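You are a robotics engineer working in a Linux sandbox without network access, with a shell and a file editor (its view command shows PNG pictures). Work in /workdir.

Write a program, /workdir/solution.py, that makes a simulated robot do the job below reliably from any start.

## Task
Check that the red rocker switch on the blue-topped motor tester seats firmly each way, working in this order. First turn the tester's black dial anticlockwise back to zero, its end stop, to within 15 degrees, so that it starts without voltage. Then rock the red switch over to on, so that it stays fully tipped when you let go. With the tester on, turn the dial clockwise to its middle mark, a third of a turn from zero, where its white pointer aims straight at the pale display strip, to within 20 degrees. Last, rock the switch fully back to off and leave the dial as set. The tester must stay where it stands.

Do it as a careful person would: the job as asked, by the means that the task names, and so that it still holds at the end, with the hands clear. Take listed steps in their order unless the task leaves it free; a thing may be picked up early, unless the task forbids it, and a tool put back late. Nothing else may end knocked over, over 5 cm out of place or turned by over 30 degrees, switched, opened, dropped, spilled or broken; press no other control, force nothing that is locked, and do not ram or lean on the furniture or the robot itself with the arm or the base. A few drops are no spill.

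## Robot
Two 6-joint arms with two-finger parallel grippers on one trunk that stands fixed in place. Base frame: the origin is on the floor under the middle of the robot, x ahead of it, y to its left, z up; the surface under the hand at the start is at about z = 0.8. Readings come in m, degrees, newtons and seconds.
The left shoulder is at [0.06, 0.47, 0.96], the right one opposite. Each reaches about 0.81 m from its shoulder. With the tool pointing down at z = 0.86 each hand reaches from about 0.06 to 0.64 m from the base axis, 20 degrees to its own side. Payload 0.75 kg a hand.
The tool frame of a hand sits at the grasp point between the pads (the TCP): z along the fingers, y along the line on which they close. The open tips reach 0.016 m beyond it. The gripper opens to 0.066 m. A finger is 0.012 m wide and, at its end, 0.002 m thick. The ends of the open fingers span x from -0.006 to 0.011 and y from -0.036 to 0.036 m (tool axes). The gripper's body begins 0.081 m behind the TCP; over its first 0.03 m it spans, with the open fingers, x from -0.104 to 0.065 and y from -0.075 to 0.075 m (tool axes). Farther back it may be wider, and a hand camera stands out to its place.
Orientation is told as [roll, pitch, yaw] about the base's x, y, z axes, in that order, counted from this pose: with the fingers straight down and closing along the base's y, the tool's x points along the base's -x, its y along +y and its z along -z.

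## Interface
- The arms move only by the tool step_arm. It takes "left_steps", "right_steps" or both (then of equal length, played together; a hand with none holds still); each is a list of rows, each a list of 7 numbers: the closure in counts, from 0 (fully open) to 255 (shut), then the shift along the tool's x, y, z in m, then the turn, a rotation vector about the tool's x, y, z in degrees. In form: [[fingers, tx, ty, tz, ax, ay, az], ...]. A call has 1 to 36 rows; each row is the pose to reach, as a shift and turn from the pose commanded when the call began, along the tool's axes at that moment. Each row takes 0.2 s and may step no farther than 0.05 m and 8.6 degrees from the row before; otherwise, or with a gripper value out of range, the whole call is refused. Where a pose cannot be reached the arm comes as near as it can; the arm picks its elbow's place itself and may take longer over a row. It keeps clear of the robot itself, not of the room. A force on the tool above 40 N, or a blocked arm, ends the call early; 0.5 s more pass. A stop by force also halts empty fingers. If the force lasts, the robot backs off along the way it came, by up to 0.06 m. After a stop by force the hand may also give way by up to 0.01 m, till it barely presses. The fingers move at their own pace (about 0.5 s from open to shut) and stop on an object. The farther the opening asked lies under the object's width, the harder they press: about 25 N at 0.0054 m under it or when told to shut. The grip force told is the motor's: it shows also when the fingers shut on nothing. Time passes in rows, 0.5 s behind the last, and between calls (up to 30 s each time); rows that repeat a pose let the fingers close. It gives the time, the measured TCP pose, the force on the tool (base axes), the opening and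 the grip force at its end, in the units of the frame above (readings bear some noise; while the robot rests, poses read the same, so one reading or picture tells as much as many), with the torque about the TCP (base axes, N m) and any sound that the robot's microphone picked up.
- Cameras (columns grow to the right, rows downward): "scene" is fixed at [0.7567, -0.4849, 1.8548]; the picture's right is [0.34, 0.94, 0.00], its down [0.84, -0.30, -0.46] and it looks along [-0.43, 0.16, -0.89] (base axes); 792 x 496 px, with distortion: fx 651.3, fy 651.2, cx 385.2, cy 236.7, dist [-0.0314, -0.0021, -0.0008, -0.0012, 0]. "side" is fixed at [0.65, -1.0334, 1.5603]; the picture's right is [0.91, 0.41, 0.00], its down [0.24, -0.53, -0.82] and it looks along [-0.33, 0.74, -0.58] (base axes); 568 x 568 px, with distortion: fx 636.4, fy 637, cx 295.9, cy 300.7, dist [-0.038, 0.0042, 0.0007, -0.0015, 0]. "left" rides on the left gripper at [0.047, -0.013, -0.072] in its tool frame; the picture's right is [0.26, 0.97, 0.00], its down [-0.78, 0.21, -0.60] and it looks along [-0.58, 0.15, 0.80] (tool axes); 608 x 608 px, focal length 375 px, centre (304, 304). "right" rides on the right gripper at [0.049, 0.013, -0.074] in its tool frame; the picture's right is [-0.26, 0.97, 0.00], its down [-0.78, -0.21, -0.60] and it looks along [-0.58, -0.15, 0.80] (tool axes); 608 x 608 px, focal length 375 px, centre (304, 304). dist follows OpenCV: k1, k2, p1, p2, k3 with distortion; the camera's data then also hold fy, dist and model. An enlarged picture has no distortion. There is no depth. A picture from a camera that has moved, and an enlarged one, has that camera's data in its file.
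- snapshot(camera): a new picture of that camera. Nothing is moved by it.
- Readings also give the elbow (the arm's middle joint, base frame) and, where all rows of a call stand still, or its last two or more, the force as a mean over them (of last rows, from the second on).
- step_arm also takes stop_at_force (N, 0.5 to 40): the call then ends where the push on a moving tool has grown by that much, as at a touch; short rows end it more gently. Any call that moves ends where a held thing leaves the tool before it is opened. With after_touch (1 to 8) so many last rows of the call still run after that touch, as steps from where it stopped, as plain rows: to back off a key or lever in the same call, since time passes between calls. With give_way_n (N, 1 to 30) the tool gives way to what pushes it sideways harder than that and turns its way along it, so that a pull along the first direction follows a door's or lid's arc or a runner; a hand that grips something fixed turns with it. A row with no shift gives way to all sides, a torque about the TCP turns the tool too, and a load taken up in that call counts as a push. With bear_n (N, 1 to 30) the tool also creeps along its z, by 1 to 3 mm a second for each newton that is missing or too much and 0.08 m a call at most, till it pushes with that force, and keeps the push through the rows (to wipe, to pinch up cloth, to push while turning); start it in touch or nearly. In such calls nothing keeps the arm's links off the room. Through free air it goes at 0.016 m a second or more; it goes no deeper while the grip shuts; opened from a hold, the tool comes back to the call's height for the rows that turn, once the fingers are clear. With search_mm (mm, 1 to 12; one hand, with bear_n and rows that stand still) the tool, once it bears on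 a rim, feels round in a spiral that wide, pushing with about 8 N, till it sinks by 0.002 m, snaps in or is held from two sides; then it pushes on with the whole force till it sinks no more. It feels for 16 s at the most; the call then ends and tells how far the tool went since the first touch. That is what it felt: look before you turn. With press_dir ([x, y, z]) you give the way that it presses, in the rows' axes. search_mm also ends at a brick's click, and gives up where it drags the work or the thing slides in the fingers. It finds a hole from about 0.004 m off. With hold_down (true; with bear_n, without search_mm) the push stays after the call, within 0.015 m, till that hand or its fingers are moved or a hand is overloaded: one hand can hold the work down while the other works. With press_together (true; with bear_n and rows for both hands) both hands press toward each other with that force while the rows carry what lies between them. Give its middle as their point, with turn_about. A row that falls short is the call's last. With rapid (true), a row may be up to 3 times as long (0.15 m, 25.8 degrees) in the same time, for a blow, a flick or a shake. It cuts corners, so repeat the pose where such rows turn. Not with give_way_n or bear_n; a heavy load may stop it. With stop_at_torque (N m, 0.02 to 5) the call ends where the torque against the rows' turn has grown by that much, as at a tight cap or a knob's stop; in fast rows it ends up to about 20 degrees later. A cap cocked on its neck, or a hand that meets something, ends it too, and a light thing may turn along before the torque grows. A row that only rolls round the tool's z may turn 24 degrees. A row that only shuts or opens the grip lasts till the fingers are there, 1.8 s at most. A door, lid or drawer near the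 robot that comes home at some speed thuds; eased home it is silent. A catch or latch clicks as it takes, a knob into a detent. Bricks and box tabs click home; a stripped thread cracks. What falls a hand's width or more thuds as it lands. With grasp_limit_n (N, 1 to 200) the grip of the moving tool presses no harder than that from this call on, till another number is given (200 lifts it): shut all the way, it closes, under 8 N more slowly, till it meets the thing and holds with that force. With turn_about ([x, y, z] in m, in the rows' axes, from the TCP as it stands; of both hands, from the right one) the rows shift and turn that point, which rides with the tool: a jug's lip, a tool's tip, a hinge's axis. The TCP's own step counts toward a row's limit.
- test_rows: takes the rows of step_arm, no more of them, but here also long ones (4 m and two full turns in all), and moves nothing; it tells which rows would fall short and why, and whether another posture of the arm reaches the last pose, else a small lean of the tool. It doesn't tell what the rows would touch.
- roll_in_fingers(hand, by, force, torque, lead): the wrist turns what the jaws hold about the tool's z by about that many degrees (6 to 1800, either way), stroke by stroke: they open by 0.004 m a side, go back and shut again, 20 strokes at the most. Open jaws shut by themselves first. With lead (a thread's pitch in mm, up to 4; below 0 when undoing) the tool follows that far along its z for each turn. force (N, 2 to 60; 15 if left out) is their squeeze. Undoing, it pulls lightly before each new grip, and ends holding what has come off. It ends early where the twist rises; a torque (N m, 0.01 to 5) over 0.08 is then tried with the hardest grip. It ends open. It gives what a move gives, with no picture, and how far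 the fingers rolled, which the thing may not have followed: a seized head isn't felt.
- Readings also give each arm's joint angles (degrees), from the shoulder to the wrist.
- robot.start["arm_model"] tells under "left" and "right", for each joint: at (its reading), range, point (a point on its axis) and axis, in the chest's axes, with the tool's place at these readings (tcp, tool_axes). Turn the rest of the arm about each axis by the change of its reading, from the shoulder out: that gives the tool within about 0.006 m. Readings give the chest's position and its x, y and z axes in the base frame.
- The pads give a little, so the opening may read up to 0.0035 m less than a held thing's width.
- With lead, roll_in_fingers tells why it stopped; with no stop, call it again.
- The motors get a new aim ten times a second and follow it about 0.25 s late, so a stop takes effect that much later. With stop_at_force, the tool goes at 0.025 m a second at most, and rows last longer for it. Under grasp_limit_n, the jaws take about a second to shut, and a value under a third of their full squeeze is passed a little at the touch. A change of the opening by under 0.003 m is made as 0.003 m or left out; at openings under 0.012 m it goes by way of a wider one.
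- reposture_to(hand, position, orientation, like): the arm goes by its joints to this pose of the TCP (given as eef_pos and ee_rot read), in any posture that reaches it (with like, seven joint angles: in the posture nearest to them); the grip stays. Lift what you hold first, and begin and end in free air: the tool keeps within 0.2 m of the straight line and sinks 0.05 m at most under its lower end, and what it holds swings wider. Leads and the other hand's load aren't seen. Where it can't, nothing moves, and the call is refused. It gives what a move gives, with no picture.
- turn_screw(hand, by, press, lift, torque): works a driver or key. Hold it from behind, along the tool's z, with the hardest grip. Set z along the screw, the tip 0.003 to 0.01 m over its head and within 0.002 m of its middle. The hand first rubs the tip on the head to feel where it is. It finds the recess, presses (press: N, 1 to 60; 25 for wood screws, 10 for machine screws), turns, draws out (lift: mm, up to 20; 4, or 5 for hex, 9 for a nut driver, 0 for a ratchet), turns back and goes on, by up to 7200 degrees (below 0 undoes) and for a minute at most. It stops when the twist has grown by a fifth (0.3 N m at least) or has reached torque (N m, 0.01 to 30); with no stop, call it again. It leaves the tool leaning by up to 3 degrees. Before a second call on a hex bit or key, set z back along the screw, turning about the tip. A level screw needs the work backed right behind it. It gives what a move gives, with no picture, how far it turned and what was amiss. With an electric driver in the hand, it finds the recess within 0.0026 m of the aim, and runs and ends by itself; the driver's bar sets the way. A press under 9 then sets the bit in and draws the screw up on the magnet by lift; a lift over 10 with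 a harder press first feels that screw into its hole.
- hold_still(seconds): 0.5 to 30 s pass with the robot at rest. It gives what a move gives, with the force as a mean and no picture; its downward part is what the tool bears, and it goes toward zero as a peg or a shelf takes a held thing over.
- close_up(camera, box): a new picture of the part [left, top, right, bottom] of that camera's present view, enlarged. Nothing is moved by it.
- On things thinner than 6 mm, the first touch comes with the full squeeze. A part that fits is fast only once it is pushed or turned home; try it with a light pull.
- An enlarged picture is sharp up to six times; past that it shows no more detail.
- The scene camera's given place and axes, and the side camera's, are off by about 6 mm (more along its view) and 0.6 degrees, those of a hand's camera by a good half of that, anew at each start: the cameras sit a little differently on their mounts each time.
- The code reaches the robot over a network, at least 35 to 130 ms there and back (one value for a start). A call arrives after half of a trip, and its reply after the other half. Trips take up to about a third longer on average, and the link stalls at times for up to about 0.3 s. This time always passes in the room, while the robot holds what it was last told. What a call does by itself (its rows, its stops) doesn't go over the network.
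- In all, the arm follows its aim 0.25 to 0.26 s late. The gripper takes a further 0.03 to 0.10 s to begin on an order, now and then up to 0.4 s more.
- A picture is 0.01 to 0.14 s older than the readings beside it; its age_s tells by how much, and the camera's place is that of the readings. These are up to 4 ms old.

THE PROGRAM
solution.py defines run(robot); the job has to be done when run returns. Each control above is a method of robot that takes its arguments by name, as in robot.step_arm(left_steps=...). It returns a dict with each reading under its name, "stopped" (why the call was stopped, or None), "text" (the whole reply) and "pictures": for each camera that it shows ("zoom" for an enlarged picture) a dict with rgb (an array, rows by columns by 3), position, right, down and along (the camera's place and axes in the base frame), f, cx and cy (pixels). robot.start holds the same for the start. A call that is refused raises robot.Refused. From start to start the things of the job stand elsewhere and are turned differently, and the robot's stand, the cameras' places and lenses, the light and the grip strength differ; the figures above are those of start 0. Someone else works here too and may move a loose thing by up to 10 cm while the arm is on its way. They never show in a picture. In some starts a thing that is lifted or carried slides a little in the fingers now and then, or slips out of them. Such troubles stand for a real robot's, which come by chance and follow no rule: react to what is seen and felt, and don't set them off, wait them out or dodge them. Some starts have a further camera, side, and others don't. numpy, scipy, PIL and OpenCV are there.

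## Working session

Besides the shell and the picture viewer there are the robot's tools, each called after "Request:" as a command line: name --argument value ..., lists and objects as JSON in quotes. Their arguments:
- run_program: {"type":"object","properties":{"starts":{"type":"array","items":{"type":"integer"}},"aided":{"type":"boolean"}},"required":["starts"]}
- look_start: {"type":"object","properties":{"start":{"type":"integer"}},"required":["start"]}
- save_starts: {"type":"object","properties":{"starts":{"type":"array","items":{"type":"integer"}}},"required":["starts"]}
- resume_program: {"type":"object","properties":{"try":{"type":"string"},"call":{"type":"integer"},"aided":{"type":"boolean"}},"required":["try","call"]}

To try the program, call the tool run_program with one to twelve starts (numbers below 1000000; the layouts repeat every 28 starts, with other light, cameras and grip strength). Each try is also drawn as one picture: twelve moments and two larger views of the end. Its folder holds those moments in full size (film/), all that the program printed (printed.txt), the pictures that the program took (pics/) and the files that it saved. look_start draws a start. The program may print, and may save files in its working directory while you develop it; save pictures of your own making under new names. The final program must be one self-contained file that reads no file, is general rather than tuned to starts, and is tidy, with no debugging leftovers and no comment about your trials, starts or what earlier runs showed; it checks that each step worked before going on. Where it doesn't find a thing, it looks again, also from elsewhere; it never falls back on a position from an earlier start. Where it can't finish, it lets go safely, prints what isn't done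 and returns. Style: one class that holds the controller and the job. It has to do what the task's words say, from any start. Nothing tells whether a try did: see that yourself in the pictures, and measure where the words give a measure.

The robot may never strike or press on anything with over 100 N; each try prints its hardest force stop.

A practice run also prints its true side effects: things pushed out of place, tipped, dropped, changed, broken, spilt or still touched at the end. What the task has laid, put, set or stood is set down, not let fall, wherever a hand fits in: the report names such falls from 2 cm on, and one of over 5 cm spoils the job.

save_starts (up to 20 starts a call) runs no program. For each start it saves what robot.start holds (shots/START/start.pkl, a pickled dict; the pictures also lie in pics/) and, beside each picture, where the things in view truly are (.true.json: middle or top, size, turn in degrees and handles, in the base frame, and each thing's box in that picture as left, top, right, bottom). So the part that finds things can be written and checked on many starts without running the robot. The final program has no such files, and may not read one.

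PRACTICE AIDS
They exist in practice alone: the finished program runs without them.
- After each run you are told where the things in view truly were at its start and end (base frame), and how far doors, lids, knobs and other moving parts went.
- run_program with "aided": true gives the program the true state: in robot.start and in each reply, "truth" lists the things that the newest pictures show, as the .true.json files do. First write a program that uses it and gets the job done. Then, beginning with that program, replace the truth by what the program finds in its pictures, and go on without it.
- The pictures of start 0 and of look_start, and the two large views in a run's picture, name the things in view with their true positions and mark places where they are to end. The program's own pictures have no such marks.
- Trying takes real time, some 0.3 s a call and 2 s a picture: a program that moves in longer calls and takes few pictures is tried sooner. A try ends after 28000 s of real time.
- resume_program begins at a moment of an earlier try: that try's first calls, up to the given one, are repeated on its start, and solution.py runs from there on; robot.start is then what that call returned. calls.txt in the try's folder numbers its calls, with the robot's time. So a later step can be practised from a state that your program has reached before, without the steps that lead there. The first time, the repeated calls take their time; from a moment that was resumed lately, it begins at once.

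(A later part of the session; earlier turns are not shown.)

```bash
cd /workdir && cat > v10.py <<'EOF'
import glob,cv2,numpy as np
rows=[]
for k in range(1026,1036):
    d=glob.glob(f'runs/02[45]_start{k}')[0]
    calls=[l.split() for l in open(d+'/calls.txt') if l[0].isdigit()]
    kinds=[c[3] for c in calls]; snaps=[i for i,c in enumerate(kinds) if c=='snapshot']
    pics=sorted(p for p in glob.glob(d+'/pics/*.png') if '/000_' not in p); assert len(pics)==len(snaps)
    # the fingers are shut in the rocker views: the picture's middle column is then dark below the tips
    shut=[cv2.imread(p)[300:330,335:365].mean()<35 and cv2.imread(p)[260:290,305:325].mean()<60 if 'right' in p else False for p in pics]
    runs=[(i,i+next(n for n in range(1,99) if i+n>=len(shut) or not shut[i+n])-1) for i in range(len(shut)) if shut[i] and not shut[i-1]]
    print(k,runs,len(pics))
    sel=[runs[0][0],runs[0][1],runs[-1][0],runs[-1][1]]
    ims=[cv2.resize(cv2.imread(pics[i])[:280,:470][::-1,::-1],(376,224),interpolation=cv2.INTER_AREA).copy() for i in sel]
    cv2.putText(ims[0],str(k),(5,25),0,0.8,(0,255,255),2); rows.append(np.hstack(ims))
cv2.imwrite('view/a.png',np.vstack(rows[:5])); cv2.imwrite('view/b.png',np.vstack(rows[5:]))
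EOF
python v10.py
```

```text
1026 [(10, 13), (25, 28)] 30
1027 [(12, 15), (30, 33)] 35
1028 [(14, 17), (32, 35)] 37
1029 [(10, 13), (24, 27)] 29
1030 [(10, 13), (23, 26)] 28
1031 [(11, 14), (24, 27)] 29
1032 [(10, 14), (28, 31)] 33
1033 [(10, 13), (25, 28)] 30
1034 [(13, 16), (28, 31)] 33
1035 [(12, 15), (30, 33)] 35
```

View /workdir/view/a.png

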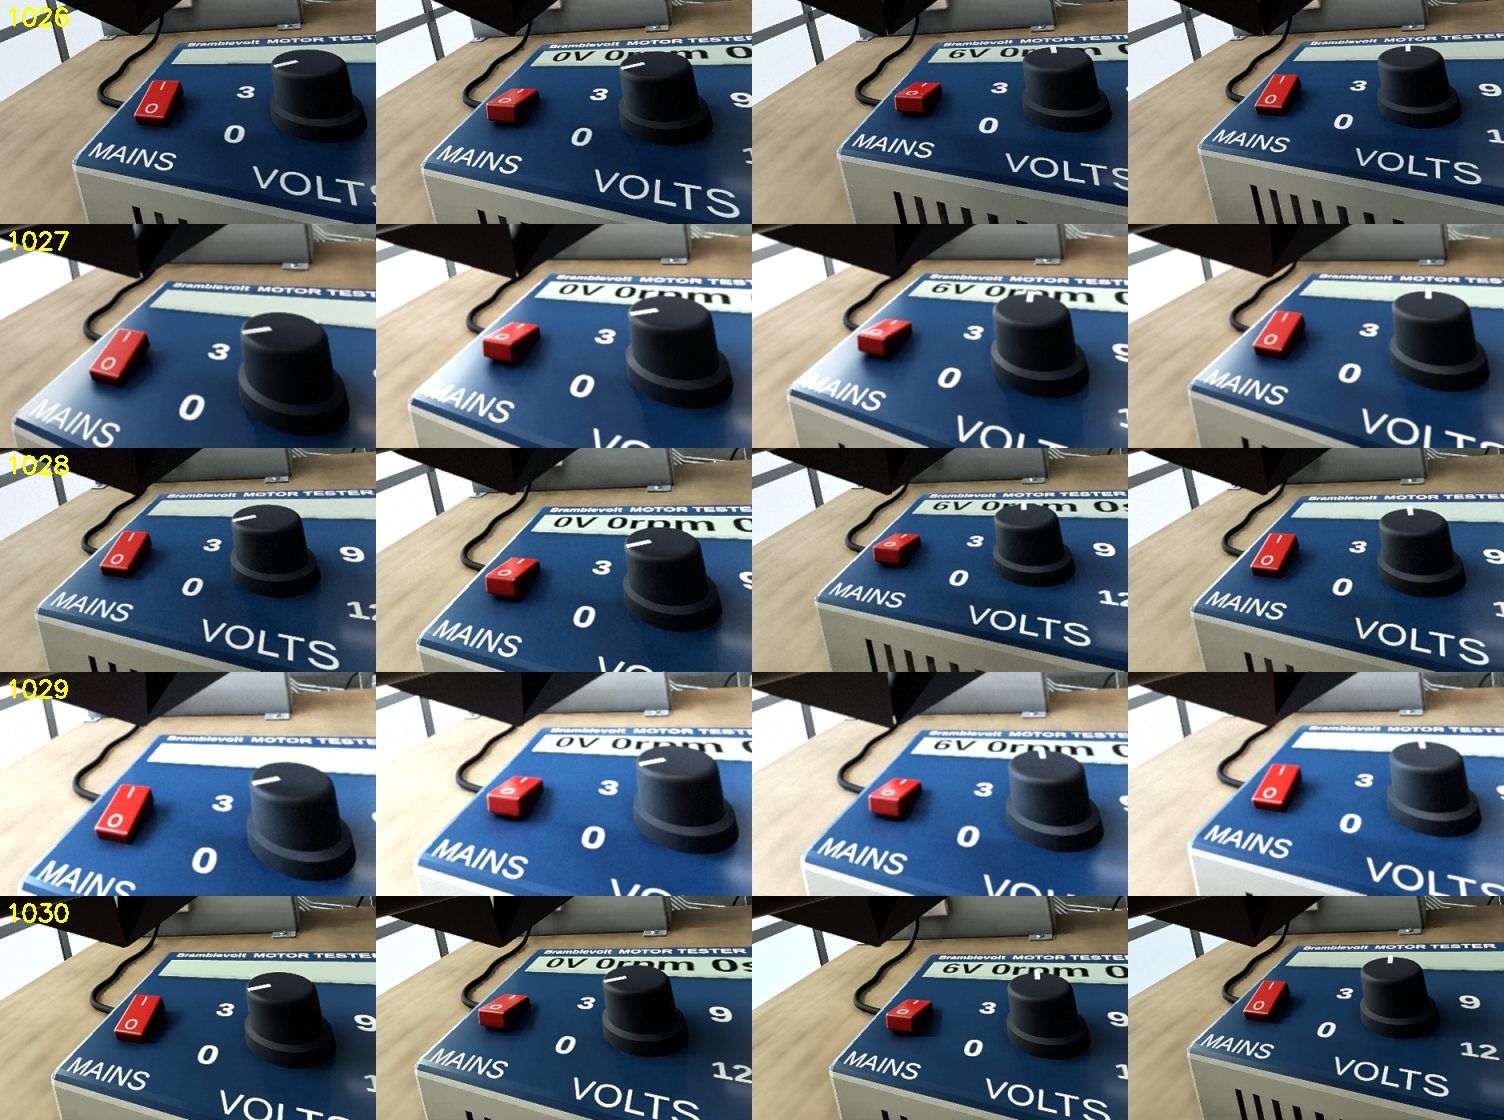

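View /workdir/view/b.png

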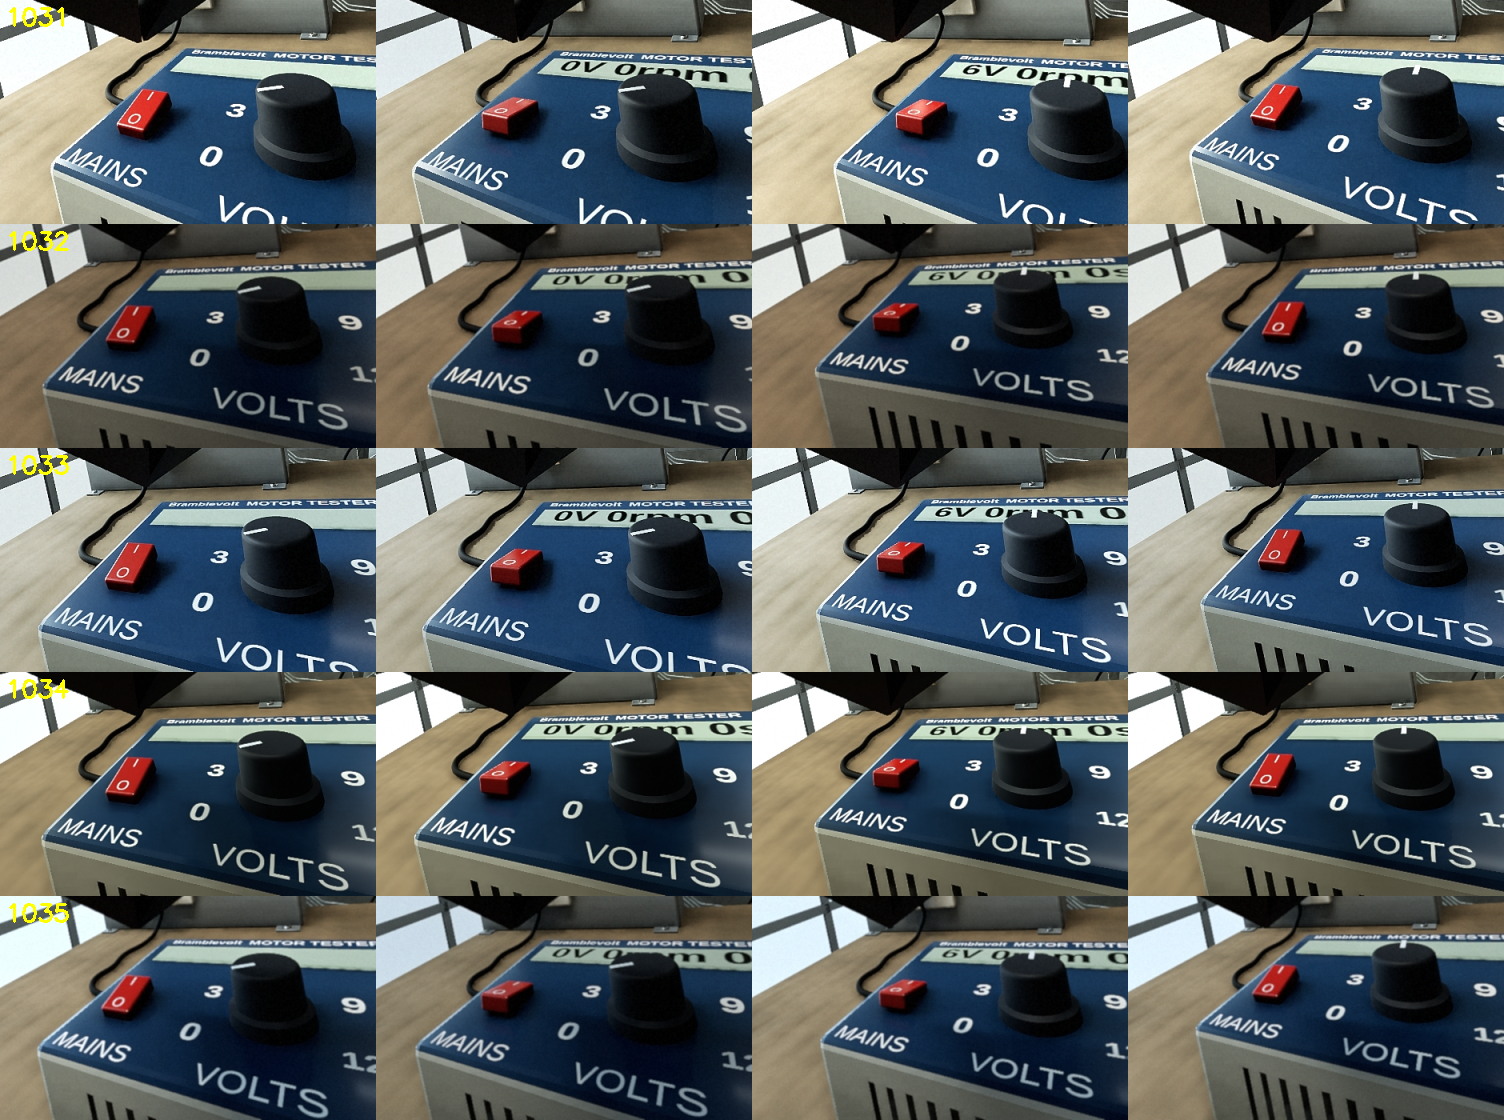

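```bash
cd /workdir && cmp solution.py final_v1.py && echo identical && python3 -m py_compile solution.py && echo compiles && wc -l solution.py && grep -nE "^class |^def |open\(|truth|imwrite|pickle|np\.load" solution.py
```

```text
identical
compiles
603 solution.py
53:def turn(axes, angles):
57:def place(frame, points):
62:def project(cam, points):
76:def sample(image, pixels, order=1):
80:def flatten(cam, image, frame, area, res):
88:def blur(image, sigma):
92:def detail(image, res):
98:class TesterCheck:
602:def run(robot):
```

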